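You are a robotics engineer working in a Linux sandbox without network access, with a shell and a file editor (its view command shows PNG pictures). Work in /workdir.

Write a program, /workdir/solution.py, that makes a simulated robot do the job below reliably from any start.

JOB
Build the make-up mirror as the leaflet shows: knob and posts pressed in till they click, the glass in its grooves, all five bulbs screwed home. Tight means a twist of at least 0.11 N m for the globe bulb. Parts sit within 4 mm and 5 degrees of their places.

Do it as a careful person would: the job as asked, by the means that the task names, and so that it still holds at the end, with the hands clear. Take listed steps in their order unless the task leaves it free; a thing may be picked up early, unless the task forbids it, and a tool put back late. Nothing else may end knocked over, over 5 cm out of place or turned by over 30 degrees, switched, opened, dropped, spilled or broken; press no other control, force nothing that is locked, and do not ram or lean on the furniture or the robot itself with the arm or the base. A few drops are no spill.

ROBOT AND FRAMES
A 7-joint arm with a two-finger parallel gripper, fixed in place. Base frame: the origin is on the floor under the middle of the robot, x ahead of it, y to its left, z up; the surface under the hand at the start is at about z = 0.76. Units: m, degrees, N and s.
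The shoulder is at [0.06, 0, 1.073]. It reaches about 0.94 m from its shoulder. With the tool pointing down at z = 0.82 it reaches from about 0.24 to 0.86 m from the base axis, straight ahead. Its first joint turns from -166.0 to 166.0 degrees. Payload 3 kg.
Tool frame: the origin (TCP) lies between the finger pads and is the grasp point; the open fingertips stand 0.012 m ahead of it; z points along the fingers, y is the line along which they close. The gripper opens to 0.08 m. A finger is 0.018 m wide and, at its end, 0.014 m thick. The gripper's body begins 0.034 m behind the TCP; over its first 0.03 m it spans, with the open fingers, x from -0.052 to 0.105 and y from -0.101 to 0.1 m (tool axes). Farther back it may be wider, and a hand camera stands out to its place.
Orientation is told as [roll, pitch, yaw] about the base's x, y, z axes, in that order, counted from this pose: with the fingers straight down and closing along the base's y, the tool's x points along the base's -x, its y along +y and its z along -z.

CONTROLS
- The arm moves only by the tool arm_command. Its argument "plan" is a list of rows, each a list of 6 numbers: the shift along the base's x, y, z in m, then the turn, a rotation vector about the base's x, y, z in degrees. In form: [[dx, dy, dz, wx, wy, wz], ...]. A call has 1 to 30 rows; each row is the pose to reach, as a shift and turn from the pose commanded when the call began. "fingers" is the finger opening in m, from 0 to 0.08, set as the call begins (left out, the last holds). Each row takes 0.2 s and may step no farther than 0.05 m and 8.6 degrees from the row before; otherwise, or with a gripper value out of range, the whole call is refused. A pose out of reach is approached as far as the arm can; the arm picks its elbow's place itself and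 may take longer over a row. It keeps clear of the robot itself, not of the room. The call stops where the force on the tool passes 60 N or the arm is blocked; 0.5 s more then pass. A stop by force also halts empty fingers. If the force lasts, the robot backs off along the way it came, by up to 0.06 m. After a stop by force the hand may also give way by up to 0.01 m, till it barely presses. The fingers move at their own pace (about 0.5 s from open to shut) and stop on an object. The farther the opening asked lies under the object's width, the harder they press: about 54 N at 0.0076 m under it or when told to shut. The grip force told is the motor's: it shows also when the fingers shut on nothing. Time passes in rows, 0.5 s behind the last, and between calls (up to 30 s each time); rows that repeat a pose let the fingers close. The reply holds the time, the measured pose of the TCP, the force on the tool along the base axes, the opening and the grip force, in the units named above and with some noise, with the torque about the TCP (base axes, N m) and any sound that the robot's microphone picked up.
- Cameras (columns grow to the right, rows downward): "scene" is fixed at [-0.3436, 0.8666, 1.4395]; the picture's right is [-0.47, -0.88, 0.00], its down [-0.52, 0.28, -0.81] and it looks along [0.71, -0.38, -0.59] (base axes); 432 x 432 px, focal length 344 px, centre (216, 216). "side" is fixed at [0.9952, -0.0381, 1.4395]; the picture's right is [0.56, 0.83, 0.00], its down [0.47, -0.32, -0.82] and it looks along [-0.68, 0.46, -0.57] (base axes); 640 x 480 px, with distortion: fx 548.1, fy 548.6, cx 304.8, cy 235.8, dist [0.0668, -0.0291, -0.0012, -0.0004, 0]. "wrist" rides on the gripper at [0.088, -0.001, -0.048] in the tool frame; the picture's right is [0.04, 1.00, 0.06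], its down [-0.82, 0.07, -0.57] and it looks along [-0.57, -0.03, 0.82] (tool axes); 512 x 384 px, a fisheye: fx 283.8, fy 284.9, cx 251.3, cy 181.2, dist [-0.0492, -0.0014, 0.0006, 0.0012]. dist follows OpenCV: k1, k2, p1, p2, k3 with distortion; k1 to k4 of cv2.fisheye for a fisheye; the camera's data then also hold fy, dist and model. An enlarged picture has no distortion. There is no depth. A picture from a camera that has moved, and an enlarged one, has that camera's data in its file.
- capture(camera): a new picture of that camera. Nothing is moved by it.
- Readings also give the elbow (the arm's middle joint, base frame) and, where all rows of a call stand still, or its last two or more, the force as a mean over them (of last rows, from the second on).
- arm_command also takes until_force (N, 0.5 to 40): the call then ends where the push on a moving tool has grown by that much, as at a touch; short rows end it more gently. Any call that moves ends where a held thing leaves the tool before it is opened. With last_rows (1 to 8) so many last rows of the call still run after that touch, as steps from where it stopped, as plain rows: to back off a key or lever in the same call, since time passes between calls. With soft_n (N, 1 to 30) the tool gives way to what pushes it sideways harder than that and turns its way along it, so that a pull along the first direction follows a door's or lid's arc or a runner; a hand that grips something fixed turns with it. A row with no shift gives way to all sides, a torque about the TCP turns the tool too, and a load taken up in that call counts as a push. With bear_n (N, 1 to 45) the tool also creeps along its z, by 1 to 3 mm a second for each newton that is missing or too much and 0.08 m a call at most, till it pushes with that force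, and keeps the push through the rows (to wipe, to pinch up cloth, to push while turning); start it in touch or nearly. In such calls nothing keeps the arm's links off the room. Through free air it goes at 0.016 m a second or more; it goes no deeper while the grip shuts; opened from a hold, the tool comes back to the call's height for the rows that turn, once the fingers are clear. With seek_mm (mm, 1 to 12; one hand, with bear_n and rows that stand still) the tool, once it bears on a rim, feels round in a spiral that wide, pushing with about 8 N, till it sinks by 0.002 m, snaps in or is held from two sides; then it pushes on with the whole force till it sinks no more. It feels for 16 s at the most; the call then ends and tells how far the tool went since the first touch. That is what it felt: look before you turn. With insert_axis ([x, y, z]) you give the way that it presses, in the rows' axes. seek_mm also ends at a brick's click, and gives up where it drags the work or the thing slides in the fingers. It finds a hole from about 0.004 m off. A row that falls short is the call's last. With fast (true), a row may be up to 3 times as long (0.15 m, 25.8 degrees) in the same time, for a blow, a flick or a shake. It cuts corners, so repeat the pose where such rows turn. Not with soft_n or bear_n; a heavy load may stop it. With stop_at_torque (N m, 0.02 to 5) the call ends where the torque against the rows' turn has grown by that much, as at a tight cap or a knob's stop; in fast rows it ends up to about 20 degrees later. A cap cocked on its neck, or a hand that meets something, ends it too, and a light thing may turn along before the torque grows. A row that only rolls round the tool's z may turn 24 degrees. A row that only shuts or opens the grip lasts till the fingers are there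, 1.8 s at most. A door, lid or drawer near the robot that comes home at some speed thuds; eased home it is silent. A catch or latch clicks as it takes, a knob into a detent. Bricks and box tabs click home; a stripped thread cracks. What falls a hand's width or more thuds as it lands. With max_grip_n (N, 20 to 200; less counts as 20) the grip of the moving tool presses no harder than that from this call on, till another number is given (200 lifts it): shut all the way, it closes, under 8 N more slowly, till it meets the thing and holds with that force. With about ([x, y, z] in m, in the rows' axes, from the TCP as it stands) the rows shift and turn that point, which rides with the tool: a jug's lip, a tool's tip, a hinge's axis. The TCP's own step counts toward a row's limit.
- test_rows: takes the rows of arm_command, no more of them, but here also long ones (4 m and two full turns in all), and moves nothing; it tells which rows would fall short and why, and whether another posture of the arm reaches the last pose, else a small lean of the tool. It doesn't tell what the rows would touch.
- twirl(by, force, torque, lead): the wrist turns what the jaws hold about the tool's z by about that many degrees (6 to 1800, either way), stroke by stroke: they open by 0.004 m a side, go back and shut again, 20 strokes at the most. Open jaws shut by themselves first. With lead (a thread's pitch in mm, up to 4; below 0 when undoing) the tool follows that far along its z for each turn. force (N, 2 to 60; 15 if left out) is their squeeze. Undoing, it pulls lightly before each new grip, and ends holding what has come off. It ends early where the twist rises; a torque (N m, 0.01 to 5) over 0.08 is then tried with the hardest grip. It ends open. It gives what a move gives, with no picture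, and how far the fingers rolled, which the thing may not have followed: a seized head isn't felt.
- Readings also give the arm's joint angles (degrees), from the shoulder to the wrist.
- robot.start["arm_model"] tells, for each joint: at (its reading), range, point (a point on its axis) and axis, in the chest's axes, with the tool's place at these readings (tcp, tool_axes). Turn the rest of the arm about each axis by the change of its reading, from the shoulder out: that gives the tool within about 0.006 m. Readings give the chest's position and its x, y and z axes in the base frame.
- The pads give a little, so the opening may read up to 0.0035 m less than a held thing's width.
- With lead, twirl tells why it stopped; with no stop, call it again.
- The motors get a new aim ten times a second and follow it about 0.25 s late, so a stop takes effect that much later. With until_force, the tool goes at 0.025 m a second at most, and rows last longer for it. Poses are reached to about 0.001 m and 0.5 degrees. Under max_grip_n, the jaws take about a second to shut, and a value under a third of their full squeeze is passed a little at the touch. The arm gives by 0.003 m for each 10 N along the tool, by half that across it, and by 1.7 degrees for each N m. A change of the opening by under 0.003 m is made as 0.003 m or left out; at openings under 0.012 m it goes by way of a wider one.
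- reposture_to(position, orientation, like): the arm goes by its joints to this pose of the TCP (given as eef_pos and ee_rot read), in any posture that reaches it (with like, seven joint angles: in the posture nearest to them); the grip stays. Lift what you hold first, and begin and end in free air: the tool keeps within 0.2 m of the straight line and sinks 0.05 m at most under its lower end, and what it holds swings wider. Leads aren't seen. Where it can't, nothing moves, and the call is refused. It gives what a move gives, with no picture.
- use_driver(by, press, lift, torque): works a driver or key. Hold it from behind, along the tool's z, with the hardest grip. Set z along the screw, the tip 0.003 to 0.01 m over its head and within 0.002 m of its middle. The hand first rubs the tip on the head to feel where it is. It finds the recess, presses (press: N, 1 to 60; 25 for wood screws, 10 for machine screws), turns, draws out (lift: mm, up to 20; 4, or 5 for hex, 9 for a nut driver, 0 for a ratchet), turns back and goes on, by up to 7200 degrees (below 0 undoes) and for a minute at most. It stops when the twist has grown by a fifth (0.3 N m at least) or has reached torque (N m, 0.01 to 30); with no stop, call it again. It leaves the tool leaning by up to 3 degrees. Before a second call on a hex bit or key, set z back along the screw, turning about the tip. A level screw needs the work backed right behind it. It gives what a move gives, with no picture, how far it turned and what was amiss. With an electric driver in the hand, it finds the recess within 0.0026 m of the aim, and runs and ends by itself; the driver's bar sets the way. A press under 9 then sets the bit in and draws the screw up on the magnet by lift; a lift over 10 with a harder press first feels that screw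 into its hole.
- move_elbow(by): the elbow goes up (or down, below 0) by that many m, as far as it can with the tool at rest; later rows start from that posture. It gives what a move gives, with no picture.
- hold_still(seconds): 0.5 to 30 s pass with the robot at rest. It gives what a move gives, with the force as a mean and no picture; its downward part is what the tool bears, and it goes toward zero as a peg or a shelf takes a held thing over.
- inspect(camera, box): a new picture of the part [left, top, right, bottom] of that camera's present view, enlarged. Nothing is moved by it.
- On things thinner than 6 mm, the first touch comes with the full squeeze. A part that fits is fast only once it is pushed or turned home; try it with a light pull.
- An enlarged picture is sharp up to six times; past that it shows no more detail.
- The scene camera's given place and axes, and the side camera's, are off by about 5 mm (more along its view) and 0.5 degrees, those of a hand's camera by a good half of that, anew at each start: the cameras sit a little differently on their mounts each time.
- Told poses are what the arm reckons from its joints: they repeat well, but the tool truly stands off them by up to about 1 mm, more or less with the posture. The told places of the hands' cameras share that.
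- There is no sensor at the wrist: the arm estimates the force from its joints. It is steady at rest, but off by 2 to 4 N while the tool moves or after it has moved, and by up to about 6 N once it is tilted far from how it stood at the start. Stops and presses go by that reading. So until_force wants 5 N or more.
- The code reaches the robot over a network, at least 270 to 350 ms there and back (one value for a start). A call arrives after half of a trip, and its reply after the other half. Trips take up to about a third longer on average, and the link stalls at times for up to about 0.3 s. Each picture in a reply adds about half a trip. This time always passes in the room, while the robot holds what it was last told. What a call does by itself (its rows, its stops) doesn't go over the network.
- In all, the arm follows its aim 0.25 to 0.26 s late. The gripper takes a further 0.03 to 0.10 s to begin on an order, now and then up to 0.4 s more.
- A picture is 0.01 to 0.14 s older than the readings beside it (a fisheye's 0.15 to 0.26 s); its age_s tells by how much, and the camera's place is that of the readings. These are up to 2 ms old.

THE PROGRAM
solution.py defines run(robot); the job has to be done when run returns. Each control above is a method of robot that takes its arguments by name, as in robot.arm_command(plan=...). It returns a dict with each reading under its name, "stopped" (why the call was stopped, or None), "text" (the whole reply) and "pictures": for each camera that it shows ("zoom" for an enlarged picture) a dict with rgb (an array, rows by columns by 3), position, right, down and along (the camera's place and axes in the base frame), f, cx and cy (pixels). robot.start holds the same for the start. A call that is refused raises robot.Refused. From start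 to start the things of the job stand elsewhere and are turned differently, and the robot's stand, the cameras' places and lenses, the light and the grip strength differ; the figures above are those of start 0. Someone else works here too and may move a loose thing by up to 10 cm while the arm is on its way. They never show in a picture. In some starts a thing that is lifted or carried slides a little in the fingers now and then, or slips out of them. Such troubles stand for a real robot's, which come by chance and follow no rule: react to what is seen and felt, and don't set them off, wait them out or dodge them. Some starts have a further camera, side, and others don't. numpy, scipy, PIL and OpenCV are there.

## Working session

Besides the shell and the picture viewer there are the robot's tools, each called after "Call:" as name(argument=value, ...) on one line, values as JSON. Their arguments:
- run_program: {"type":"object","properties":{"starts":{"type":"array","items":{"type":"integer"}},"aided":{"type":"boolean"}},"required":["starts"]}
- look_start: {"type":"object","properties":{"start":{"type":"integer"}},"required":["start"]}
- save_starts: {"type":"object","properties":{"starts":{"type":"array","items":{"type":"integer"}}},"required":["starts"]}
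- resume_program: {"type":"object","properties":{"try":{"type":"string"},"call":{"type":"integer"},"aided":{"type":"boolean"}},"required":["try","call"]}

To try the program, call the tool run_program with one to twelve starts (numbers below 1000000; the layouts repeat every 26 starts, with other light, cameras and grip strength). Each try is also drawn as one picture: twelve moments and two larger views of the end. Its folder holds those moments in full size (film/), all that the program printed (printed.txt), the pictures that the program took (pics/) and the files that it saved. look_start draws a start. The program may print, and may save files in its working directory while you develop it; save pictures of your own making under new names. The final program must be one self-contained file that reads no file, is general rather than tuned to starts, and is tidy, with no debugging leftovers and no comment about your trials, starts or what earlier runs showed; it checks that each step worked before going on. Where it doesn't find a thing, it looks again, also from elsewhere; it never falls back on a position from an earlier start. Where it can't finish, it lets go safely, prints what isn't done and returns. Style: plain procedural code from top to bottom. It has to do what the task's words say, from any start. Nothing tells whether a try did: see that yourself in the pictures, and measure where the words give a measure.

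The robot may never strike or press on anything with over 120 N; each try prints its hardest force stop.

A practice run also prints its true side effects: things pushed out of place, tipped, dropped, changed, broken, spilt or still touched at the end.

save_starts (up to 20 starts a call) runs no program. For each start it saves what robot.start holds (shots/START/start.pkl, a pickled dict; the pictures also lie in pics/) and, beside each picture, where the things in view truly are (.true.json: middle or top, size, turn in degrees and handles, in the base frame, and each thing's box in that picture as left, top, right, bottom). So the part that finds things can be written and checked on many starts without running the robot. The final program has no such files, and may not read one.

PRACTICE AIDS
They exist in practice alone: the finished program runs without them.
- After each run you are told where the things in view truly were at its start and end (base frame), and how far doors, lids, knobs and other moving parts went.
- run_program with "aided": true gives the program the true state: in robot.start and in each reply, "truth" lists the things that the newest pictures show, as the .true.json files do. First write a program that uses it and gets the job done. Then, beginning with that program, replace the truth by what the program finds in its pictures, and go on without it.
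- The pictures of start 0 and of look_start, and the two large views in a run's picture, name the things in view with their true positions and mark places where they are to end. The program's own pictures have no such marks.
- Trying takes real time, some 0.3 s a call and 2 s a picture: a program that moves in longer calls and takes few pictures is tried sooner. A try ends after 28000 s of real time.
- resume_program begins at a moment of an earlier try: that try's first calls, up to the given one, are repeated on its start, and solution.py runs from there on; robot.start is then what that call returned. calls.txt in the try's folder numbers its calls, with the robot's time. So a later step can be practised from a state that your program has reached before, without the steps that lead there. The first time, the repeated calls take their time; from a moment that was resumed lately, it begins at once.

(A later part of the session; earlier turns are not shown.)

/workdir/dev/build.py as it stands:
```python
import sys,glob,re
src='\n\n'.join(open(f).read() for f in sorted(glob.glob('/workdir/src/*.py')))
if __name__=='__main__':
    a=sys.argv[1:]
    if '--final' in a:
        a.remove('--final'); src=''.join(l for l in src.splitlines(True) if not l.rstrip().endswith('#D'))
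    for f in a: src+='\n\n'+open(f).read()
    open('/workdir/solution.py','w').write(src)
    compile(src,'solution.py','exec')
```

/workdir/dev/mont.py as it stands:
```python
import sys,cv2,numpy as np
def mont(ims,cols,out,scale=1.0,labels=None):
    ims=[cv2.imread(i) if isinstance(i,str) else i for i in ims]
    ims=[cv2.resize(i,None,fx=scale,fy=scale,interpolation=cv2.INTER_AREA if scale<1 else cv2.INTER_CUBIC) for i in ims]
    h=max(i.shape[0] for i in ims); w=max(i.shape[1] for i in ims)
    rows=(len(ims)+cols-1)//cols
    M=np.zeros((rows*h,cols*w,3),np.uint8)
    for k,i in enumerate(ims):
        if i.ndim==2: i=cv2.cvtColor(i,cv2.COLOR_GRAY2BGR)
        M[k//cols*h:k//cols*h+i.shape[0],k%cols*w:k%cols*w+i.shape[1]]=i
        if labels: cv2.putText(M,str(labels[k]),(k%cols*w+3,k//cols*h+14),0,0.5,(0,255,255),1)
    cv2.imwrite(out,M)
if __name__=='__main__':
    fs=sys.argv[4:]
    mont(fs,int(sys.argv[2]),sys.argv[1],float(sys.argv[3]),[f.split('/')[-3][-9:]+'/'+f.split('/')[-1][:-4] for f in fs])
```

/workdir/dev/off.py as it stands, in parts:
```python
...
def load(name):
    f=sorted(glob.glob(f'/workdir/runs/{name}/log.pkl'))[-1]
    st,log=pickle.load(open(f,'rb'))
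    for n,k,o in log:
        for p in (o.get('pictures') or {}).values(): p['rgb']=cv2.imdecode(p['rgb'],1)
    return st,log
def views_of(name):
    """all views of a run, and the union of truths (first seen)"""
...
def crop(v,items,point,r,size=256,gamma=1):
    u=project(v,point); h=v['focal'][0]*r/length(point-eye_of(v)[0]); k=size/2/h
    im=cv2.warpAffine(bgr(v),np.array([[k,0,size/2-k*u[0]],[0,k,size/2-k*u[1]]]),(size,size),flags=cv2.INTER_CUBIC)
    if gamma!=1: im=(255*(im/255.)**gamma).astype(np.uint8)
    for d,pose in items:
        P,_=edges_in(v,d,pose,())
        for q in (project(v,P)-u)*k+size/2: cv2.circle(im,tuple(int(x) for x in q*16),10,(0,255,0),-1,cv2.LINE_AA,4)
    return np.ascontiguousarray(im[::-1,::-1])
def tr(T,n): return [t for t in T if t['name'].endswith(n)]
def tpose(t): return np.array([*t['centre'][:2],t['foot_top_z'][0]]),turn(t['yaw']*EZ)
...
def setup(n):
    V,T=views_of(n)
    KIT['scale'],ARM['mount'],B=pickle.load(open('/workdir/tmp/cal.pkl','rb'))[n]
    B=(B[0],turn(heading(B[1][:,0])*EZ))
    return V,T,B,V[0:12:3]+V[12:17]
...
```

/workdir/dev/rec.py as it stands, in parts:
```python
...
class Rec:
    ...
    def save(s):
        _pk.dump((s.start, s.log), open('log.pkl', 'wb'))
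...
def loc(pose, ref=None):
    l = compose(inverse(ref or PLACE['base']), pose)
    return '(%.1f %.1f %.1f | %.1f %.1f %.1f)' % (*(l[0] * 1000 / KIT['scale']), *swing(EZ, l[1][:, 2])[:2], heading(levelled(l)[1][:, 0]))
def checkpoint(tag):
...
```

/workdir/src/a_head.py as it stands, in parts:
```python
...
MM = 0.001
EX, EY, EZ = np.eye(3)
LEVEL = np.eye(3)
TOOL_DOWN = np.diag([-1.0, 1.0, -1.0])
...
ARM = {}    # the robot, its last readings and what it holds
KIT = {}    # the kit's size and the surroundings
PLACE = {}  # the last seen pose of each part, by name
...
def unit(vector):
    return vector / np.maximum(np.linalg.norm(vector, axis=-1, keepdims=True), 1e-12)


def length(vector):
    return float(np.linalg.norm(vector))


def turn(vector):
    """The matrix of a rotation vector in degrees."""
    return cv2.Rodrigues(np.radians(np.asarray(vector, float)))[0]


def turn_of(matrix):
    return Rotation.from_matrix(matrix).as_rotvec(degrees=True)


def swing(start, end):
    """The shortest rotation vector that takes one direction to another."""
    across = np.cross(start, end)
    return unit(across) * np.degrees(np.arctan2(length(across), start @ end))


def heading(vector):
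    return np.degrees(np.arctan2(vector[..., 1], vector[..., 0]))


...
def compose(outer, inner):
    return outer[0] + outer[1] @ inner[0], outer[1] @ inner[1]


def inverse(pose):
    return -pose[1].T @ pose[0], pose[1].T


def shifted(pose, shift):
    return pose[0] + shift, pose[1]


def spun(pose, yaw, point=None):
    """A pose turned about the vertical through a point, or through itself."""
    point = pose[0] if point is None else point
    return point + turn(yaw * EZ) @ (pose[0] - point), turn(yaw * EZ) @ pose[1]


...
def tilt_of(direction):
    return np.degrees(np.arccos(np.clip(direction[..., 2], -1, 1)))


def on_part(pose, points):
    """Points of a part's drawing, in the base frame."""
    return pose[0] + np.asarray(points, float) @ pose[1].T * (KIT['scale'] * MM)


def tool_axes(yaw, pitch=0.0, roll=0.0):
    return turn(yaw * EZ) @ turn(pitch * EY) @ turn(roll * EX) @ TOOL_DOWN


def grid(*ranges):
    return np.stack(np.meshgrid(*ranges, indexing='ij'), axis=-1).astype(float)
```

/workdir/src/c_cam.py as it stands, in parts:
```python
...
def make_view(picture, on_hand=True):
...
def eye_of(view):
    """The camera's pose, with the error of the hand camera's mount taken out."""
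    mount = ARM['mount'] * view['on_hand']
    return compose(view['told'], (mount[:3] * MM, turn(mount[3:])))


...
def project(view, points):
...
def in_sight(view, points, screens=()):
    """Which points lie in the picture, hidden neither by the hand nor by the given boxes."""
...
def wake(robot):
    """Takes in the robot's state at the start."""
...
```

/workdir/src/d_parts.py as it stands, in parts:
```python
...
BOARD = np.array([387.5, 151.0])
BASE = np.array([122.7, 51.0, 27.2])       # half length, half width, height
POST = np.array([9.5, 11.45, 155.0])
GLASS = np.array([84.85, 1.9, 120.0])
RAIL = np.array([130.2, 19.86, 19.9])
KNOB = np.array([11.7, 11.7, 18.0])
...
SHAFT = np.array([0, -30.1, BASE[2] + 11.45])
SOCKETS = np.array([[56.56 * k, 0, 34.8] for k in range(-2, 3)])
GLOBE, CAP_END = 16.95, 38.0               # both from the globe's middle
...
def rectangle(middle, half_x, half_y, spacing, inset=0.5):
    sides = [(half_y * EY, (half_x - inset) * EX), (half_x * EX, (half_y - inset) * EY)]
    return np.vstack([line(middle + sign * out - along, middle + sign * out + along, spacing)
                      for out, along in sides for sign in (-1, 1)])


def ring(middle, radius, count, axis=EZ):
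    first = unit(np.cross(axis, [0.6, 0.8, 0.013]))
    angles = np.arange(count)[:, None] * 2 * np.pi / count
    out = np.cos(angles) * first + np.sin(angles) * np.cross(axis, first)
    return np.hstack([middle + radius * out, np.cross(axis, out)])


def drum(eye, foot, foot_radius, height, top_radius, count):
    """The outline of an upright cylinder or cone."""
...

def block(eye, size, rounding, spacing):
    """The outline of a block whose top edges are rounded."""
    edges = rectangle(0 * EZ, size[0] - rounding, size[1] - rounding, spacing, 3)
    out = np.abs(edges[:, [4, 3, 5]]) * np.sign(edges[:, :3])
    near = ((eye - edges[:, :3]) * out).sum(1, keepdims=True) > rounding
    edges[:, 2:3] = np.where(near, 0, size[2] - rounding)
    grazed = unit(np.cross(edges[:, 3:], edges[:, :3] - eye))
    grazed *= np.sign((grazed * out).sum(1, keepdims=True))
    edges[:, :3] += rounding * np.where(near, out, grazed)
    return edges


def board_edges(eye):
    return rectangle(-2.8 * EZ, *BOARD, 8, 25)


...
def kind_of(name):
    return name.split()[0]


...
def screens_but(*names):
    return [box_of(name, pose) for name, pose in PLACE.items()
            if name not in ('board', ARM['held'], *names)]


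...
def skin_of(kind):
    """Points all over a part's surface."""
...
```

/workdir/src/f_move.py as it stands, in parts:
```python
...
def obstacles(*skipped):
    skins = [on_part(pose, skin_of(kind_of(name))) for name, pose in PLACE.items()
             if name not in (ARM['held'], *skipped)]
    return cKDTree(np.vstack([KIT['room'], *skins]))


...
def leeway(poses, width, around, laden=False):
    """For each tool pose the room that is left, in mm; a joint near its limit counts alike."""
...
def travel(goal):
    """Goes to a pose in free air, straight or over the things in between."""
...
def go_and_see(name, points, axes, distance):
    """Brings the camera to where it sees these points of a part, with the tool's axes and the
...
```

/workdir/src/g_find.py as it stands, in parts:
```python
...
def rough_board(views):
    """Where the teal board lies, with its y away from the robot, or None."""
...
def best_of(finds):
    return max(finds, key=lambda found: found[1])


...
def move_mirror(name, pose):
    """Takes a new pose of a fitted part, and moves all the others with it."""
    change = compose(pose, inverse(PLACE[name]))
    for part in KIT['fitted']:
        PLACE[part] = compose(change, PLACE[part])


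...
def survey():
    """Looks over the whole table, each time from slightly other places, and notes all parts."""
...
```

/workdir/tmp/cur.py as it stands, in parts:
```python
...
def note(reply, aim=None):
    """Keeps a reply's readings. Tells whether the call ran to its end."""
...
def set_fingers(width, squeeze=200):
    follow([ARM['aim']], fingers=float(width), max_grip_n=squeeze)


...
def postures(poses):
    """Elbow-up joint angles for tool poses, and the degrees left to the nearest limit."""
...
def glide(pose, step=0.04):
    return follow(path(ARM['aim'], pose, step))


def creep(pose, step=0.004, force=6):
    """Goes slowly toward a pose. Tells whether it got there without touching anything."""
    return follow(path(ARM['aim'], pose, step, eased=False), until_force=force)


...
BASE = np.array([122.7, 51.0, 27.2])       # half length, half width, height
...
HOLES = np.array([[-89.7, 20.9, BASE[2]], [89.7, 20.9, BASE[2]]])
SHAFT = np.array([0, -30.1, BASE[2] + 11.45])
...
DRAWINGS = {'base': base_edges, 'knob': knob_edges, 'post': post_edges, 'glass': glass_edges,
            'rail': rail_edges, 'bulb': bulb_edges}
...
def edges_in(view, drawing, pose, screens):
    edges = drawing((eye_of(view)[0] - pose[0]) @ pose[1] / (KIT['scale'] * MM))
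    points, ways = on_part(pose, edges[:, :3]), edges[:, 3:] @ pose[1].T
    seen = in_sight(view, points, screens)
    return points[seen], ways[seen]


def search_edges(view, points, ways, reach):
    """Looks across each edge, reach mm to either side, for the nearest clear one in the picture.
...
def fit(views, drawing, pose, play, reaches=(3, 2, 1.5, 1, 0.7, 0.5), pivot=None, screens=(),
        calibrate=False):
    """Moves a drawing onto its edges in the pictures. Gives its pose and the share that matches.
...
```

```bash
cd /workdir && cat > src/h_hand.py <<'EOF'
# ------------------------------------------------------------------ handling

# For each kind, in mm: where it is gripped, its width there, what the fingers open beyond that,
# the squeeze in N, how deep it goes into its seat, and the turns after which it is the same.
HANDLING = {
    'knob': dict(grip=16.0, width=23.4, extra=13, squeeze=200, depth=10.7, twins=range(0, 360, 15)),
    'post': dict(grip=141.0, width=22.9, extra=18, squeeze=200, depth=19.2, twins=(0, 180)),
    'glass': dict(grip=109.0, width=3.8, extra=20, squeeze=200, depth=136.0, twins=(0, 180)),
    'rail': dict(grip=14.5, width=39.7, extra=12, squeeze=200, depth=12.0, twins=(0, 180)),
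    'bulb': dict(grip=4.0, width=33.9, extra=10, squeeze=25, depth=7.5, twins=range(0, 360, 15))}

# For each kind, the middles and radii of the enlarged pictures that it is measured in.
SPOTS = {'base': [(BASE[2] * EZ, 135)], 'knob': [(9 * EZ, 32)], 'post': [(145 * EZ, 30), (40 * EZ, 50)],
         'glass': [(80 * EZ, 120)], 'rail': [(25 * EZ, 140)], 'bulb': [(-8 * EZ, 48)]}


def opening_for(name):
    how = HANDLING[kind_of(name)]
    return (how['width'] * KIT['scale'] + how['extra']) * MM


def backed(tool, distance):
    return shifted(tool, -distance * tool[1][:, 2])


def pictures_of(name, pose):
    return [close_view(on_part(pose, middle), radius * MM) for middle, radius in SPOTS[kind_of(name)]]


def refit(name, views, pose, play, pivot=None):
    """Fits a part from several starting poses within its play, and keeps the best."""
    pivot, screens = pivot or (pose[0], LEVEL), screens_but(name)
    nudges = [np.zeros(6)] + [size * step for step in np.diag(play) if step.max() >= 1
                              for size in (-2.2, -0.9, 0.9, 2.2)]
    finds = []
    for nudge in nudges:
        moved = compose(pivot, (nudge[:3] * MM, turn(nudge[3:])))
        start = compose(moved, compose(inverse(pivot), pose))
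        found, match = fit(views, DRAWINGS[kind_of(name)], start, play, pivot=moved, screens=screens)
        finds.append((found, match - 0.015 * nudge.any()))
    show(name, views, best_of(finds))  #D
    return best_of(finds)


def locate(name, views):
    """Measures a loose part near where it was last seen; the last picture has to bear it out."""
    kind, screens = kind_of(name), screens_but(name)
    play = {'bulb': [3, 3, 2, 10, 10, 10], 'knob': [3, 3, 0.5, 0, 0, 0],
            'post': [2, 2, 0.5, 0.7, 0.7, 4]}.get(kind, [3, 3, 0.5, 0, 0, 1.5])
    pose = best_of(refit(name, views, spun(PLACE[name], yaw), play)
                   for yaw in ((0, 90) if kind == 'post' else (0,)))[0]
    match = fit(views[-1:], DRAWINGS[kind], pose, [0.5] * 6, (1, 0.7), screens=screens)[1]
    print('   locate', name, loc(pose), 'change', loc(pose, PLACE[name]), '%.2f' % match)  #D
    if match < 0.35:
        raise RuntimeError(f'the {kind} is not where it was')
    PLACE[name] = pose


def look_in_hand():
    """Measures how the held part sits between the fingers."""
    name, pose = ARM['held'], compose(ARM['pose'], ARM['grip'])
    views = pictures_of(name, pose)
    for view in views:
        view['screens'].pop()
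    play = [2, 0.4, 2, 5, 8, 5] if kind_of(name) == 'bulb' else [2, 0.4, 2, 0.5, 2, 0.5]
    found, match = refit(name, views, pose, play, ARM['pose'])
    print('   in hand', name, loc(found, pose), '%.2f' % match)  #D
    if match < 0.25:
        raise RuntimeError(f'the {kind_of(name)} is not to be seen in the fingers')
    ARM['grip'] = compose(inverse(ARM['pose']), found)


def grasps_of(name):
    """The tool poses that grip a part, each with a cost for how awkward it is."""
    kind, part = kind_of(name), PLACE[name]
    grasps = []
    if kind == 'bulb':
        for yaw, pitch, roll, ahead in grid(range(0, 360, 10), range(-30, 41, 10), range(-30, 31, 15),
                                            [3, 7]).reshape(-1, 4):
            axes = tool_axes(yaw + heading(part[1][:, 2]), pitch, roll)
            cap = -part[1][:, 2] @ axes
            if abs(cap[1]) < 0.62 and cap[2] > -0.05:
                hidden = 5 * (cap[0] < -0.3)
                cost = tilt_of(cap) / 25 + 5 * abs(cap[1]) + (pitch / 35) ** 2 + (roll / 25) ** 2
                grasps.append((cost + hidden + (ahead > 3), backed((part[0], axes), ahead * MM)))
    else:
        yaws = range(0, 360, {'knob': 15, 'post': 90}.get(kind, 180))
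        for yaw, pitch in grid(yaws, range(-80, 81, 5)).reshape(-1, 2):
            point = HANDLING[kind]['grip'] * EZ - 14 * (kind == 'glass') * turn(yaw * EZ)[:, 0]
            grasps.append((abs(pitch) / 12, (on_part(part, point), part[1] @ tool_axes(yaw, pitch))))
    return sorted(grasps, key=lambda grasp: grasp[0])


def tightness(tools, width, around, rise):
    """A cost for how tight it is at these poses, and behind and above them."""
    room = leeway(tools, width, around)
    for others in ([backed(tool, 0.02) for tool in tools], [backed(tool, 0.04) for tool in tools],
                   [shifted(tool, rise * EZ) for tool in tools]):
        left = np.flatnonzero(room > 1)
        if len(left):
            room[left] = np.minimum(room[left], leeway([others[k] for k in left], width, around))
    return np.where(room > 1, 14 / np.maximum(room, 1), np.inf)


def best_twin(name, seat, grip, around):
    """Which way round to put a part into its seat, held like that: the cost and its pose."""
    how = HANDLING[kind_of(name)]
    seats = [spun(seat, yaw) for yaw in how['twins']]
    tools = [compose(pose, inverse(grip)) for pose in seats]
    costs = tightness(tools, opening_for(name), around, (how['depth'] + 15) * MM)
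    angles, slack = postures(tools)
    costs += np.abs(angles[:, 6] + 10) / 300 + 10 / np.maximum(slack, 1)
    return costs.min(), seats[costs.argmin()]


def best_grasp(name, seat):
    """The grip that suits both the place where a part lies and its seat: its cost and pose."""
    grasps, around, best = grasps_of(name), obstacles(name), (np.inf, None)
    for first in range(0, len(grasps), 60):
        costs, tools = zip(*grasps[first:first + 60])
        if costs[0] + 3 > best[0]:
            break
        costs = costs + tightness(tools, opening_for(name), around, 0.04)
        for index in np.argsort(costs):
            if costs[index] + 0.7 < best[0]:
                grip = compose(inverse(tools[index]), PLACE[name])
                cost = costs[index] + best_twin(name, seat, grip, around)[0]
                best = (cost, tools[index]) if cost < best[0] else best
    return best


def grasp_for(name, seat):
    cost, grasp = best_grasp(name, seat)
    if grasp is None:
        raise RuntimeError(f'there is no room to grip the {kind_of(name)}')
    print('   grasp', name, '%.1f' % cost, loc((grasp[0], grasp[1] @ TOOL_DOWN)))  #D
    return grasp


def pick_up(name, seat):
    """Looks at a part twice on the way in, grips it and lifts it."""
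    kind = kind_of(name)
    how, radius = HANDLING[kind], SPOTS[kind][0][1] * MM
    set_fingers(0.08)
    go_and_see(name, on_part(PLACE[name], skin_of(kind)[::17]),
               turn(40 * EZ) @ grasp_for(name, seat)[1], 0.15 + radius)
    views = pictures_of(name, PLACE[name])
    locate(name, views)
    set_fingers(opening_for(name))
    for _ in range(3):
        planned = grasp_for(name, seat)
        grip = compose(inverse(planned), PLACE[name])
        travel(backed(planned, 0.04))
        views.append(close_view(planned[0], min(radius, 0.06)))
        locate(name, views)
        grasp = compose(PLACE[name], inverse(grip))
        if kind == 'bulb':
            turned = length(swing(planned[1] @ grip[1][:, 2], PLACE[name][1][:, 2]))
            grasp = PLACE[name][0] - planned[1] @ grip[0], planned[1]
        else:
            turned = length(turn_of(grasp[1] @ planned[1].T))
        if length(grasp[0] - planned[0]) < 2 * MM and turned < 6:
            break
    if not (creep(backed(grasp, 0.025)) and creep(grasp)):
        raise RuntimeError(f'the fingers met something beside the {kind}')
    set_fingers(0, how['squeeze'])
    print('   gripped %.1f' % (ARM['width'] * 1000), 'off', (ARM['pose'][0] - grasp[0]) * 1000, ARM['force'])  #D
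    if not -6.5 < ARM['width'] / MM - how['width'] * KIT['scale'] < 3 or ARM['width'] < MM:
        raise RuntimeError(f'the fingers missed the {kind}')
    ARM['held'], ARM['grip'] = name, compose(inverse(ARM['pose']), PLACE[name])
    if not glide(shifted(ARM['aim'], 0.04 * EZ), 0.01):
        raise RuntimeError(f'the {kind} did not come along')


def see_mirror(name, points, axes, distance):
    """Measures a fitted part round some of its points, and with it where the mirror stands."""
    go_and_see(name, on_part(PLACE[name], points), axes, distance)
    views = pictures_of(name, PLACE[name])
    views.append(close_view(on_part(PLACE[name], np.mean(points, axis=0)), 0.04))
    pose, match = refit(name, views, PLACE[name], [4, 4, 0.3, 0, 0, 2])
    print('   mirror', name, loc(pose, PLACE[name]), '%.2f' % match)  #D
    if match < 0.4:
        raise RuntimeError('the mirror is not where it was')
    move_mirror(name, pose)


def gap_to(seat):
    return (compose(ARM['pose'], ARM['grip'])[0] - seat[0])[2] / MM


def lower_into(seat):
    """Brings the held part over its seat and lowers it till it touches. Gives the mm still to go."""
    name = ARM['held']
    depth = HANDLING[kind_of(name)]['depth'] * KIT['scale'] * MM
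    seat = best_twin(name, seat, ARM['grip'], obstacles())[1]
    travel(compose(shifted(seat, (depth + 0.015) * EZ), inverse(ARM['grip'])))
    look_in_hand()
    tool = compose(seat, inverse(ARM['grip']))
    glide(shifted(tool, (depth + 0.010) * EZ), 0.01)
    creep(shifted(tool, (depth + 0.003) * EZ))
    miss = (compose(ARM['pose'], ARM['grip'])[0] - seat[0]) * [1, 1, 0]
    snap_shot('hover')  #D
    creep(shifted(tool, (depth - 0.004) * EZ - 0.5 * miss)) and creep(shifted(tool, -0.003 * EZ))
    print('   lowered', name, 'miss', miss * 1000, loc(compose(ARM['pose'], ARM['grip']), seat), ARM['force'], ARM['heard'])  #D
    snap_shot('lowered')  #D
    return gap_to(seat)


def press(limit):
    """Pushes straight down, harder and harder, till a click or till the limit in N."""
    start = ARM['pose']
    for _ in range(16):
        if 'snap' in ARM['heard'] or ARM['force'][2] > limit:
            break
        drift = (ARM['pose'][0] - start[0]) * [1, 1, 0]
        twist = turn_of(ARM['pose'][1] @ start[1].T)
        follow([(ARM['aim'][0] - 2 * MM * EZ - drift, turn(-twist) @ ARM['aim'][1])] * 3)
        print('     press', (ARM['pose'][0] - start[0]) * 1000, turn_of(ARM['pose'][1] @ start[1].T), ARM['force'], ARM['heard'])  #D
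    follow([ARM['pose']] * 2)


def let_go():
    name, ARM['held'] = ARM['held'], None
    PLACE[name] = compose(ARM['pose'], ARM['grip'])
    set_fingers(opening_for(name))
    glide(backed(ARM['aim'], 0.045), 0.012)
EOF
cat > src/i_steps.py <<'EOF'
# ------------------------------------------------------------------ the leaflet's steps

def seat_on(name, point):
    return on_part(PLACE[name], point), PLACE[name][1]


def placing_axes(seat):
    return (best_twin(ARM['held'], seat, ARM['grip'], obstacles())[1][1]) @ ARM['grip'][1].T


def plug_in(name, mouth):
    foot = mouth - HANDLING[kind_of(name)]['depth'] * EZ
    pick_up(name, seat_on('base', foot))
    see_mirror('base', [mouth], placing_axes(seat_on('base', foot)), 0.17 if name == 'knob' else 0.235)
    ARM['heard'] = ''
    gap = lower_into(seat_on('base', foot))
    if gap > 5:
        raise RuntimeError('missed')
    press(50)
    let_go()
    KIT['fitted'].add(name)
    views = pictures_of(name, PLACE[name])
    PLACE[name], match = refit(name, views, PLACE[name], [2, 2, 2, 0.7, 0.7, 2])
    print('   seated', loc(PLACE[name]), match)


def fit_knob():
    plug_in('knob', SHAFT)


def fit_post(name):
    taken = [PLACE[other][0] for other in KIT['fitted'] if kind_of(other) == 'post']
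    holes = [hole for hole in HOLES if all(length(on_part(PLACE['base'], hole) - p) > 0.05 for p in taken)]
    plug_in(name, min(holes, key=lambda hole: length(on_part(PLACE['base'], hole) - PLACE[name][0])))
EOF
cat >> dev/rec.py <<'EOF'
SHOWN = [0]
def show(name, views, found):
    if not isinstance(ARM['robot'], Rec): return
    ims = []
    for v in views[-3:]:
        im = np.ascontiguousarray(v['rgb'][..., ::-1])
        P, _ = edges_in(v, DRAWINGS[kind_of(name)], found[0], screens_but(name))
        for u in project(v, P): cv2.circle(im, tuple(int(x) for x in u * 16), 14, (0, 255, 0), -1, cv2.LINE_AA, 4)
        ims.append(cv2.resize(im, (512, 512))[::-1, ::-1])
    SHOWN[0] += 1
    cv2.imwrite('f%03d_%s_%02d.jpg' % (SHOWN[0], name.replace(' ', ''), found[1] * 100), np.hstack(ims))
def snap_shot(tag):
    if not globals().get('SNAP'): return
    p = compose(ARM['pose'], ARM['grip'])
    v = close_view(p[0], 0.05)
    SHOWN[0] += 1
    cv2.imwrite('f%03d_%s.jpg' % (SHOWN[0], tag), v['rgb'][::-1, ::-1, ::-1])
def resume(robot, blob):
    import base64, zlib
    st = _pk.loads(zlib.decompress(base64.b64decode(blob)))
    ARM.update(st['ARM'], robot=robot); KIT.update(st['KIT']); PLACE.update(st['PLACE'])
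    if 'eef_pos' in robot.start: print('resumed; pose off', (np.array(robot.start['eef_pos']) - ARM['pose'][0]) * 1000)
EOF
cat > tmp/x.py <<'EOF'
SNAP=1
def run(robot):
    robot=Rec(robot)
    wake(robot)
    PLACE['board']=rough_board([make_view(p,c=='wrist') for c,p in robot.start['pictures'].items()])
    try:
        survey(); checkpoint('survey')
        fit_knob(); checkpoint('knob')
        fit_post('post 1'); checkpoint('post1')
        fit_post('post 2'); checkpoint('post2')
    finally:
        robot.save()
EOF
cat > tmp/t3.py <<'EOF'
exec(open('/workdir/dev/off.py').read())
for n in sys.argv[1:]:
    V,T=views_of(n); t=time.time()
    note(ARM['robot'].start)
    PLACE['board']=rough_board([make_view(p,c=='wrist') for c,p in ARM['robot'].start['pictures'].items()])
    it=iter(V); rows=[0]
    def follow(P,**k):
        a,sl=postures(P); ARM['aim']=ARM['pose']=P[-1]; ARM['joints']=a[-1]; rows[0]+=len(P); ARM['width']=k.get('fingers',ARM['width'])
        if sl.min()<8: print('slack',sl.min())
        return True
    wide_view=lambda:next(it)
    def close_view(*a): print('view',loc((ARM['pose'][0],ARM['pose'][1]@TOOL_DOWN)),rows); return next(it)
    survey(); print(time.time()-t,len(KIT['room']))
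    for k in PLACE: print(k,loc(PLACE[k]),end='; ')
    print([(t['tilt']) for t in tr(T,'bulb')])
    for name,seat in (('knob',SHAFT-10.7*EZ),('post 1',HOLES[0]-19*EZ),('post 2',HOLES[0]-19*EZ)):
        t=time.time(); grasp_for(name,seat_on('base',seat)); print(time.time()-t)
EOF
python tmp/t3.py 011_start0
```

```text
   base 0.64 (np.float64(0.9968293910823097), array([ 3.44, -3.15, -1.39, -0.19,  0.09, -0.14]))
   find glass (-267.2 -77.6 -1.0 | -0.0 0.0 97.4) 0.71
   find glass (-212.5 104.6 -1.5 | -0.0 0.0 -0.1) 0.33
   find post (175.5 32.8 -1.5 | -0.0 0.0 0.5) 0.69
   find post (-175.1 32.8 -1.4 | -0.0 0.0 5.8) 0.66
   find post (-197.4 21.2 0.8 | -0.0 0.0 44.2) 0.25
view (-1.6 -39.8 227.0 | 29.9 -2.6 -95.0) [129]
view (26.0 1.6 230.1 | 0.0 -10.0 -180.0) [146]
view (-91.9 -26.2 207.0 | -9.2 -28.1 92.5) [163]
view (-2.3 -112.5 194.6 | 18.0 -0.0 90.0) [171]
view (87.9 -25.8 209.0 | -9.2 28.1 87.5) [179]
view (-25.2 -2.9 230.1 | -3.4 9.4 20.0) [193]
   calibrate 0.73 0.9977655072159994 [ 2.34 -3.36 -0.96 -0.21  0.22 -0.18] [338.52 525.51 766.31]
   find glass (-266.8 -77.5 -0.8 | -0.0 0.0 97.5) 0.68
   find glass (-227.4 104.3 -1.2 | -0.0 0.0 -0.3) 0.31
   find rail (256.3 -143.3 0.4 | -0.0 0.0 -0.1) 0.61
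   find rail (199.7 -143.3 0.5 | -0.0 0.0 -0.1) 0.49
   find post (175.1 32.8 -1.4 | -0.0 0.0 0.5) 0.69
   find post (-175.4 32.8 -1.4 | -0.0 0.0 5.3) 0.63
   find post (-182.6 91.9 0.0 | -0.0 0.0 87.8) 0.23
   find bulb (44.1 -183.5 16.1 | -0.0 0.0 -0.1) 0.81
   find bulb (331.2 -48.4 38.8 | -0.0 0.0 -0.1) 0.77
   find bulb (240.0 84.2 15.2 | -0.0 0.0 -0.1) 0.74
   find bulb (287.3 13.2 15.5 | -0.0 0.0 -0.1) 0.72
   find bulb (404.4 -83.6 9.5 | -0.0 0.0 -0.1) 0.64
   find bulb (468.6 55.1 24.4 | -0.0 0.0 -0.1) 0.35
   find knob (-59.2 -186.3 -1.4 | -0.0 0.0 -0.6) 0.79
   find knob (-550.4 72.4 0.0 | -0.0 0.0 0.4) 0.53
77.00822353363037 2811
board (-0.1 -49.0 0.0 | -0.0 0.0 -0.1); base (0.0 0.0 0.0 | -0.0 0.0 -0.0); glass (-266.8 -77.5 -0.8 | -0.0 0.0 97.5); rail (256.3 -143.3 0.4 | -0.0 0.0 -0.1); post 1 (175.1 32.8 -1.4 | -0.0 0.0 0.5); post 2 (-175.4 32.8 -1.4 | -0.0 0.0 5.3); bulb 1 (44.1 -183.6 16.2 | -44.5 -50.2 144.7); bulb 2 (331.2 -48.3 39.0 | -2.1 1.0 50.1); bulb 3 (240.2 84.3 15.3 | -24.0 64.5 21.6); bulb 4 (287.3 13.2 15.7 | 64.4 -29.1 -110.8); bulb 5 (404.5 -83.7 9.7 | 64.9 43.9 -53.1); knob (-59.2 -186.3 -1.4 | -0.0 0.0 -0.6); [0, 82, 70, 72, 72]
   grasp knob 5.0 (-59.2 -186.3 14.6 | -0.0 0.0 -120.6)
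11.707190036773682
   grasp post 1 1.2 (175.1 32.8 139.6 | -0.0 0.0 -89.5)
0.27870702743530273
   grasp post 2 1.2 (-175.4 32.8 139.6 | -0.0 0.0 95.3)
0.21931719779968262
```

```bash
cd /workdir && cat > tmp/t4.py <<'EOF'
exec(open('/workdir/dev/off.py').read())
def mk(rb,hx,hy,H):
    def blk(eye, size, rounding, spacing):
        size=np.array([hx,hy,H])
        edges = rectangle(0 * EZ, size[0], size[1], spacing, 6)
        out = np.abs(edges[:, [4, 3, 5]]) * np.sign(edges[:, :3])
        near = ((eye - edges[:, :3]) * out).sum(1, keepdims=True) > 0
        r=np.where(near,rb,rounding)
        edges[:, :3] += np.where(near, r+27.2-H, 27.2 - r)*EZ-r*out
        grazed = unit(np.cross(edges[:, 3:], edges[:, :3] - eye))
        grazed *= np.sign((grazed * out).sum(1, keepdims=True))
        edges[:, :3] += r*grazed
        return edges
    return blk
D=[setup(n)+(KIT['scale'],ARM['mount']) for n in ('011_start0','011_start7','011_start13')]
for rb,H in ((0,27.2),(0,28.3),(1,28.3),(2,28.3),(3.5,28.3),(3.5,29.5)):
    block=mk(rb,122.7,51,H); o=''
    for V,T,B,W,KIT['scale'],ARM['mount'] in D:
        p,q=fit(V[17:]+W,base_edges,B,[10,10,10,0,0,3],(2,1.5,1,1,.7,.7,.5,.5),calibrate=True)
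        q=fit(V[17:],base_edges,p,[1,1,1,0,0,3],(.5,.5))[1]
        k=fit(W,knob_edges,tpose(tr(T,'knob')[0]),[3,3,3,0,0,0])[0]
        po=fit(W,post_edges,tpose(tr(T,'post')[0]),[3,3,3,0,0,2])[0]
        o+=' | %.3f s%.1f knob %.1f post %.1f'%(q,KIT['scale']*245.4,(k[0]-p[0])[2]*1e3+H-27.2,(po[0]-p[0])[2]*1e3+H-27.2)
    print(rb,H,o)
EOF
python tmp/t4.py
```

```text
0 27.2  | 0.852 s244.9 knob -1.5 post -2.1 | 0.866 s256.2 knob -2.1 post -1.3 | 0.862 s243.6 knob -2.2 post -1.4
0 28.3  | 0.833 s244.8 knob -0.4 post -1.0 | 0.849 s256.2 knob -1.0 post -0.2 | 0.848 s243.5 knob -1.1 post -0.4
1 28.3  | 0.850 s244.8 knob -0.5 post -1.0 | 0.865 s256.2 knob -1.0 post -0.2 | 0.862 s243.6 knob -1.1 post -0.4
2 28.3  | 0.857 s244.9 knob -0.4 post -1.0 | 0.871 s256.3 knob -1.0 post -0.2 | 0.864 s243.6 knob -1.1 post -0.3
3.5 28.3  | 0.853 s244.7 knob -0.5 post -1.0 | 0.867 s256.1 knob -1.1 post -0.2 | 0.857 s243.4 knob -1.2 post -0.3
3.5 29.5  | 0.859 s244.9 knob 0.8 post 0.2 | 0.873 s256.3 knob 0.2 post 1.0 | 0.867 s243.6 knob 0.1 post 0.9
```

```bash
cd /workdir && python - <<'EOF'
p='/workdir/src/d_parts.py'; s=open(p).read()
i=s.index('def block'); j=s.index('def board_edges')
s=s[:i]+'''def block(eye, size, rounding, spacing):
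    """The outline of a block with rounded edges."""
    edges = rectangle(0 * EZ, size[0] - rounding, size[1] - rounding, spacing, 3)
    out = np.abs(edges[:, [4, 3, 5]]) * np.sign(edges[:, :3])
    near = ((eye - edges[:, :3]) * out).sum(1) > rounding
    edges[:, 2] = np.where(near, rounding, size[2] - rounding)
    grazed = unit(np.cross(edges[:, 3:], edges[:, :3] - eye))
    edges[:, :3] += rounding * grazed * np.sign((grazed * out).sum(1, keepdims=True))
    return edges


'''+s[j:]
s=s.replace("51.0, 27.2]","51.0, 28.7]").replace("19.86, 19.9]","19.86, 21.3]").replace("0, 34.8]","0, 36.2]").replace("rectangle(-2.8 * EZ","rectangle(-1.3 * EZ")
open(p,'w').write(s)
p='/workdir/src/h_hand.py'; s=open(p).read()
s=s.replace("depth=10.7","depth=11.2").replace("depth=19.2","depth=20.5")
s=s.replace('''    grasps, around, best = grasps_of(name), obstacles(name), (np.inf, None)
''','''    grasps, around, best, at_seat = grasps_of(name), obstacles(name), (np.inf, None), {}
''').replace('''                cost = costs[index] + best_twin(name, seat, grip, around)[0]
                best = (cost, tools[index]) if cost < best[0] else best
''','''                hold = tuple(np.round(8 * grip[1][:, 2])) if round_part else first + index
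                if hold not in at_seat:
                    at_seat[hold] = best_twin(name, seat, grip, around)[0]
                if costs[index] + at_seat[hold] < best[0]:
                    best = costs[index] + at_seat[hold], tools[index]
''').replace('''    for first in range(0, len(grasps), 60):
''','''    round_part = kind_of(name) in ('knob', 'bulb')
    for first in range(0, len(grasps), 60):
''')
open(p,'w').write(s)
EOF
cat > dev/resume.py <<'EOF'
# usage: python dev/resume.py runs/012_start0 CALL 'python statements'   -> builds solution.py
import sys,zlib,base64,os
d,n,code=sys.argv[1:4]
blob=base64.b64encode(zlib.compress(open(f'/workdir/{d}/ck_{n}.pkl','rb').read())).decode()
body=''.join('        '+l+'\n' for l in code.split('\n'))
open('/workdir/tmp/x.py','w').write(f"SNAP=1\nCALL0={n}\nBLOB='{blob}'\ndef run(robot):\n    robot=Rec(robot)\n    resume(robot,BLOB)\n    try:\n{body}    finally:\n        robot.save()\n")
os.system('cd /workdir && python dev/build.py dev/rec.py tmp/x.py')
EOF
python dev/build.py dev/rec.py tmp/x.py
```

```text
(no output)
```

Call:
run_program(starts=[0], aided=true)

```text
start 0: the program crashed; ended at 176 s after 68 calls; force stops 0; side effects: mir knob is still touched; picture: runs/012_start0/film.png
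truly, at the start (base frame, m): mirror base middle [0.34, 0.526, 0.786], turned -47.0 degrees; mirror glass middle [0.101, 0.667, 0.826], turned 51.0 degrees; bulb rail middle [0.412, 0.242, 0.784], turned -47.0 degrees; dimmer knob middle [0.164, 0.441, 0.775], turned 81.0 degrees; grooved post middle [0.243, 0.675, 0.843], turned -41.0 degrees; grooved post middle [0.483, 0.421, 0.843], turned 133.0 degrees; globe bulb middle [0.532, 0.252, 0.796], turned 168.0 degrees; globe bulb middle [0.559, 0.185, 0.776], turned 77.0 degrees; globe bulb middle [0.237, 0.359, 0.779], turned -91.0 degrees; globe bulb middle [0.556, 0.329, 0.779], turned 99.0 degrees; globe bulb middle [0.557, 0.414, 0.779], turned 153.0 degrees; face wash tube cap middle [0.692, 0.23, 0.792], turned 132.0 degrees; teal work board middle [0.305, 0.493, 0.774], turned -47.0 degrees; face wash tube middle [0.753, 0.284, 0.776], turned 132.0 degrees
truly, at the end (base frame, m): mirror base middle [0.34, 0.526, 0.786], turned -47.0 degrees; mirror glass middle [0.101, 0.667, 0.826], turned 51.0 degrees; bulb rail middle [0.412, 0.242, 0.784], turned -47.0 degrees; dimmer knob middle [0.318, 0.507, 0.814], turned 96.0 degrees; grooved post middle [0.243, 0.675, 0.843], turned -41.0 degrees; grooved post middle [0.483, 0.421, 0.843], turned 133.0 degrees; globe bulb middle [0.532, 0.252, 0.796], turned 168.0 degrees; globe bulb middle [0.559, 0.185, 0.776], turned 77.0 degrees; globe bulb middle [0.237, 0.359, 0.779], turned -91.0 degrees; globe bulb middle [0.556, 0.329, 0.779], turned 99.0 degrees; globe bulb middle [0.557, 0.414, 0.779], turned 153.0 degrees; teal work board middle [0.305, 0.493, 0.774], turned -47.0 degrees; lower vanity chest drawer middle [0.519, 0.8, 0.794], slid to 0.0 (shut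 0.0, open 0.15); upper vanity chest drawer middle [0.519, 0.8, 0.865], slid to 0.0 (shut 0.0, open 0.15); make-up mirror leaflet middle [0.515, 0.798, 1.053], turned -58.0 degrees; vanity chest middle [0.544, 0.816, 0.945], turned 32.0 degrees
truly, parts that move: upper vanity chest drawer slides from 0 (shut) to 150 (open) mm: 0 at the start, 0 to 0 on the way, 0 at the end; lower vanity chest drawer slides from 0 (shut) to 150 (open) mm: 0 at the start, 0 to 0 on the way, 0 at the end; swing mirror turns from -15 (shut) to 18 (open) degrees: 0 at the start, 0 to 0 on the way, 0 at the end
   base 0.66 (np.float64(0.9967228573051689), array([ 3.55, -2.94, -0.88, -0.15,  0.1 , -0.13]))
   find glass (-267.1 -77.7 0.1 | -0.0 0.0 97.3) 0.71
   find glass (-226.4 104.3 -0.4 | -0.0 0.0 -0.1) 0.35
   find post (175.5 32.7 -0.4 | -0.0 0.0 -0.4) 0.70
   find post (-175.3 32.7 -0.7 | -0.0 0.0 5.8) 0.65
   find post (-197.6 21.2 0.6 | -0.0 0.0 44.3) 0.27
   calibrate 0.74 0.9973103083532513 [ 2.3  -2.05 -1.   -0.04  0.21 -0.12] [338.69 525.53 765.14]
   find glass (-266.8 -78.0 0.3 | -0.0 0.0 97.5) 0.67
   find glass (-226.3 103.6 -0.4 | 0.0 0.0 -0.0) 0.34
   find rail (256.4 -143.3 0.3 | -0.0 0.0 -0.0) 0.60
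   find rail (199.8 -143.3 0.3 | -0.0 0.0 -0.0) 0.49
   find post (175.2 32.4 -0.4 | -0.0 0.0 0.4) 0.71
   find post (-175.6 32.1 -0.6 | -0.0 0.0 6.1) 0.64
   find post (-231.0 89.8 -0.6 | -0.0 -0.0 178.8) 0.25
   find bulb (44.1 -183.5 17.4 | -0.0 0.0 -0.1) 0.82
   find bulb (287.3 13.1 16.8 | -0.0 0.0 -0.1) 0.75
   find bulb (239.9 84.3 16.4 | -0.0 0.0 -0.1) 0.75
   find bulb (331.2 -48.4 40.3 | -0.0 0.0 -0.1) 0.72
   find bulb (404.5 -83.3 10.7 | -0.0 0.0 -0.1) 0.62
   find bulb (467.8 53.0 19.3 | -0.0 0.0 -0.1) 0.32
   find knob (-59.1 -186.2 -0.1 | -0.0 0.0 -0.1) 0.78
== survey: call 47, t 107, real 140
   grasp knob 5.0 (-59.1 -186.2 15.9 | -0.0 0.0 104.9)
   locate knob (-58.9 -185.7 -0.1 | -0.0 0.0 -0.1) change (0.2 0.5 0.0 | 0.0 -0.0 -0.0) 0.64
   grasp knob 5.0 (-58.9 -185.7 15.9 | -0.0 0.0 104.9)
   locate knob (-58.4 -185.9 0.4 | -0.0 0.0 -0.1) change (0.4 -0.2 0.5 | 0.0 -0.0 -0.0) 0.76
   gripped 23.5 off [-0.17 -0.15 -0.06] [ 0.8 -0.8  2.1]
   mirror base (0.1 0.6 0.0 | -0.0 0.0 -0.1) 0.81
   in hand knob (0.1 -1.0 0.6 | -0.7 -0.2 -0.0) 0.77
   lowered knob miss [-0.3   0.26  0.  ] (-0.1 0.2 11.2 | -0.1 -0.2 -0.1) [ 0.3 -0.3  1.2] 
Traceback (most recent call last):
  File "solution.py", line 1249, in run
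    fit_knob(); checkpoint('knob')
    ~~~~~~~~^^
  File "solution.py", line 1179, in fit_knob
    plug_in('knob', SHAFT)
    ~~~~~~~^^^^^^^^^^^^^^^
  File "solution.py", line 1169, in plug_in
    raise RuntimeError('missed')
RuntimeError: missed
```

```bash
cd /workdir && ls runs/012_start0; tail -5 runs/012_start0/calls.txt | cut -c1-250; python dev/mont.py tmp/a.png 3 0.65 runs/012_start0/f002* runs/012_start0/f003* runs/012_start0/f004* runs/012_start0/f005* runs/012_start0/f006*; cat > dev/tail.py <<'EOF'
import pickle,sys,numpy as np
np.set_printoptions(precision=1,suppress=True,linewidth=200)
st,log=pickle.load(open(sys.argv[1]+'/log.pkl','rb'))
a=int(sys.argv[2]); b=int(sys.argv[3]) if len(sys.argv)>3 else None
for i,(n,k,o) in list(enumerate(log))[a:b]:
    k=dict(k); pl=k.pop('plan',None)
    if pl: k['rows']=len(pl); k['to']=np.array(pl[-1])*[1e3,1e3,1e3,1,1,1]
    s=' '.join('%s=%s'%x for x in k.items())
    if 'eef_pos' in o: print(i+1,n[:5],s,'| t%.0f'%o['time_s'],np.array(o['eef_pos'])*1e3,o['ee_rot'],'F',o['ft_force'],'w%.1f'%(o['width']*1e3),o['stopped'] or '',o.get('heard',''))
    else: print(i+1,n,s)
EOF
python dev/tail.py runs/012_start0 -6
```

```text
calls.txt
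ck_47.pkl
f001_knob_64.jpg
f002_knob_68.jpg
f003_base_80.jpg
f004_knob_76.jpg
f005_hover.jpg
f006_lowered.jpg
film
film.png
log.pkl
pics
printed.txt
solution.py
64 172.1 s arm_command
65 173.4 s arm_command
66 173.8 s inspect
67 175.5 s arm_command
68 176.0 s inspect
63 inspect camera=wrist box=[164, 216, 332, 384]
64 arm_c rows=1 to=[ 0.3  0.7 -5.8  0.7 -0.2  0. ] | t172 [318.2 506.2 831.1] [-0.2, -0.8, 73.2] F [0.3, -0.3, 0.9] w23.5  
65 arm_c until_force=6 rows=2 to=[-0.2 -0.1 -7.2  0.1  0.   0. ] | t173 [317.3 506.2 823.2] [-0.2, -0.7, 73.2] F [0.7, -0.6, 1.0] w23.5  
66 inspect camera=wrist box=[128, 139, 372, 384]
67 arm_c until_force=6 rows=2 to=[ 0.2 -0.2 -6.9  0.1  0.   0. ] | t176 [317.6 506.1 820.5] [-0.2, -0.8, 73.2] F [0.3, -0.3, 1.2] w23.5 stopped in row 2: the force on the tool changed by as much as was asked; the commanded pose now lies on the row's line, as far along as the tool got 
68 inspect camera=wrist box=[128, 139, 372, 384]
```

View /workdir/tmp/a.png

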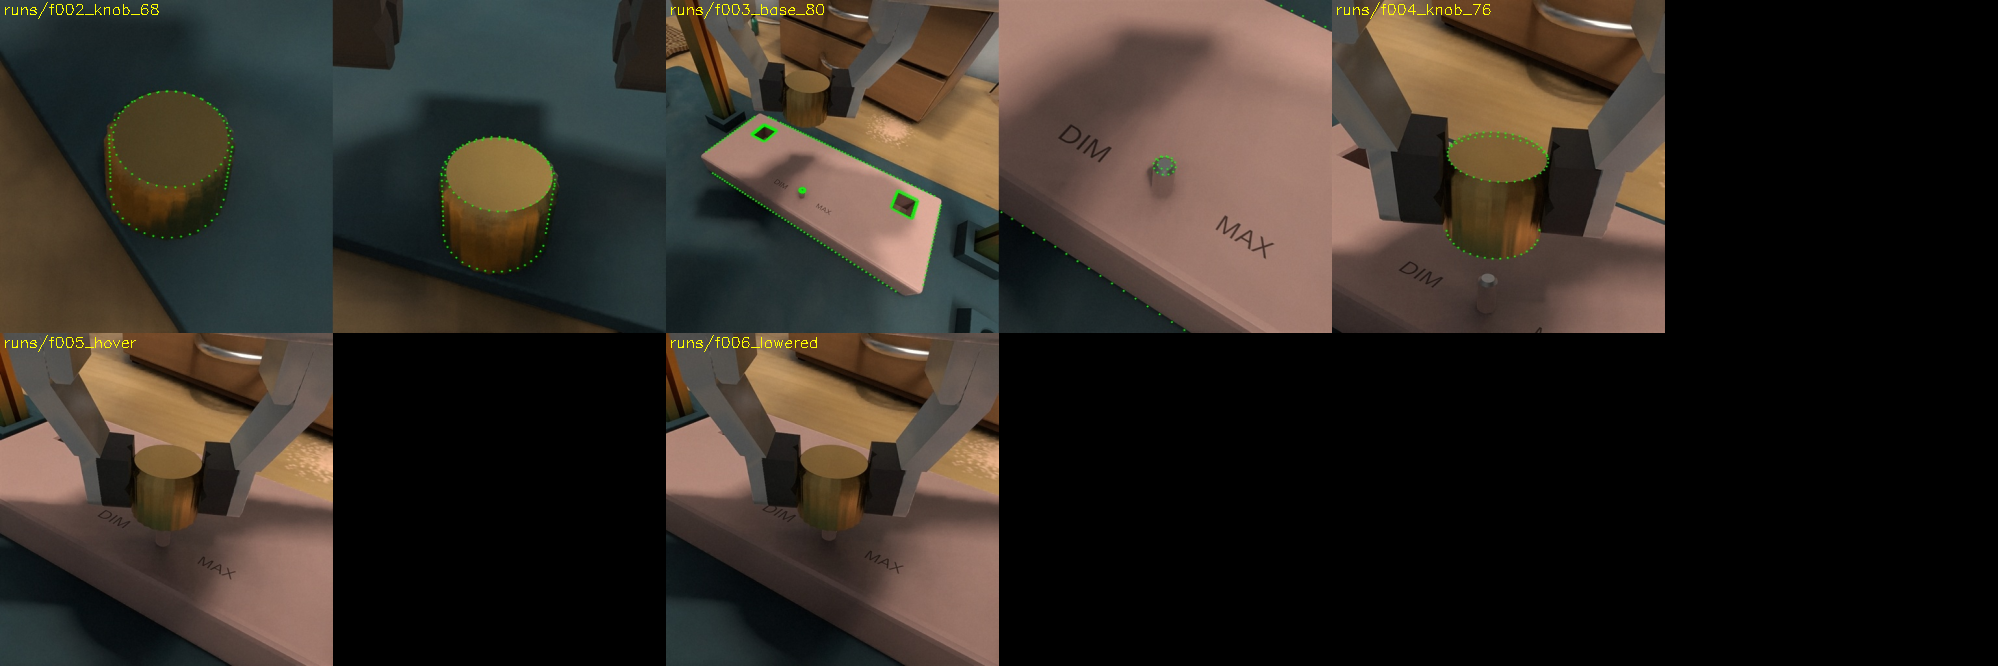

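```bash
cd /workdir && cat >> dev/off.py <<'EOF'
def state(run,n):
    st=pickle.load(open(f'/workdir/runs/{run}/ck_{n}.pkl','rb')); ARM['mount']=st['ARM']['mount']; KIT.update(st['KIT']); PLACE.update(st['PLACE'])
def dimfit(items,p,sig,reaches=(1,.7,.5,.4,.3,.3)):
    """items(p) -> list of (view, drawing, pose); drawings must keep their point count for small changes"""
    p=np.array(p,float); p0=p.copy(); sig=np.array(sig,float)
    def pts(p,eyes=None):
        o=[];E=[]
        for k,(v,d,pose) in enumerate(items(p)):
            eye=eyes[k] if eyes else (eye_of(v)[0]-pose[0])@pose[1]/(KIT['scale']*MM); e=d(eye); E.append(eye)
            o.append((v,on_part(pose,e[:,:3]),e[:,3:]@pose[1].T))
        return o,E
    for r in reaches:
        A,E=pts(p); D=[pts(p+np.eye(len(p))[i]*sig[i]*1e-5,E)[0] for i in range(len(p))]; R=[]
        for k,(v,P,Wy) in enumerate(A):
            s=in_sight(v,P); sd,off,gr,cl=search_edges(v,P[s],Wy[s],r)
            R.append(np.c_[np.array([((d[k][1]-P)[s]*sd).sum(1)*1e8 for d in D]).T,off,cl/(.1+gr**2)])
        R=np.vstack(R); J,off,cl=R[:,:-2],R[:,-2],R[:,-1]; d=np.zeros(len(p))
        for _ in range(6):
            e=J@d-off; w=cl/(1+(e/(.3*r))**2); d=np.linalg.solve(J.T*w@J+np.eye(len(p)),J.T*w@off-(p-p0)/sig)
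        p=p+d*sig
    return p,np.sqrt((w*e*e).sum()/w.sum())
EOF
cat > tmp/t4.py <<'EOF'
exec(open('/workdir/dev/off.py').read())
V,T=views_of('012_start0'); state('012_start0',47); st,log=load('012_start0')
print([(v['call'],round(v['width']*1e3)) for v in V[23:]])
g=[o for n,k,o in log if k.get('fingers')==0][0]; note(g); G=ARM['pose']
def items(p):
    pose=shifted(PLACE['knob'],p[:3]*MM); rt,rb,zc,H,zb=p[3:8]
    d=lambda eye:np.vstack([ring(H * EZ, rt, 40), drum(eye, zb * EZ, rb, zc-zb, rb, 40)])
    return [(V[23],d,pose),(V[24],d,pose)]+[(v,d,compose(compose(v['tool'],(p[8]*MM*EY,LEVEL)),compose(inverse(G),pose))) for v in V[27:29]]
p,e=dimfit(items,[.5,.3,0,10.9,11.5,17.2,18,0,0],[1,1,1e-3,.5,.5,.5,1,1,1]); print(p,e)
mont([crop(v,[(d,q)],on_part(q,9*EZ),0.02,480,0.7) for v,d,q in items(p)[:3]],3,'tmp/a.png')
EOF
python tmp/t4.py
```

```text
[(51, 80), (54, 37), (60, 24), (61, 24), (63, 24), (66, 24), (68, 24)]
[ 0.62 -0.29  0.   10.84 11.68 17.68 18.69 -0.22  0.21] 0.07422504363800699
```

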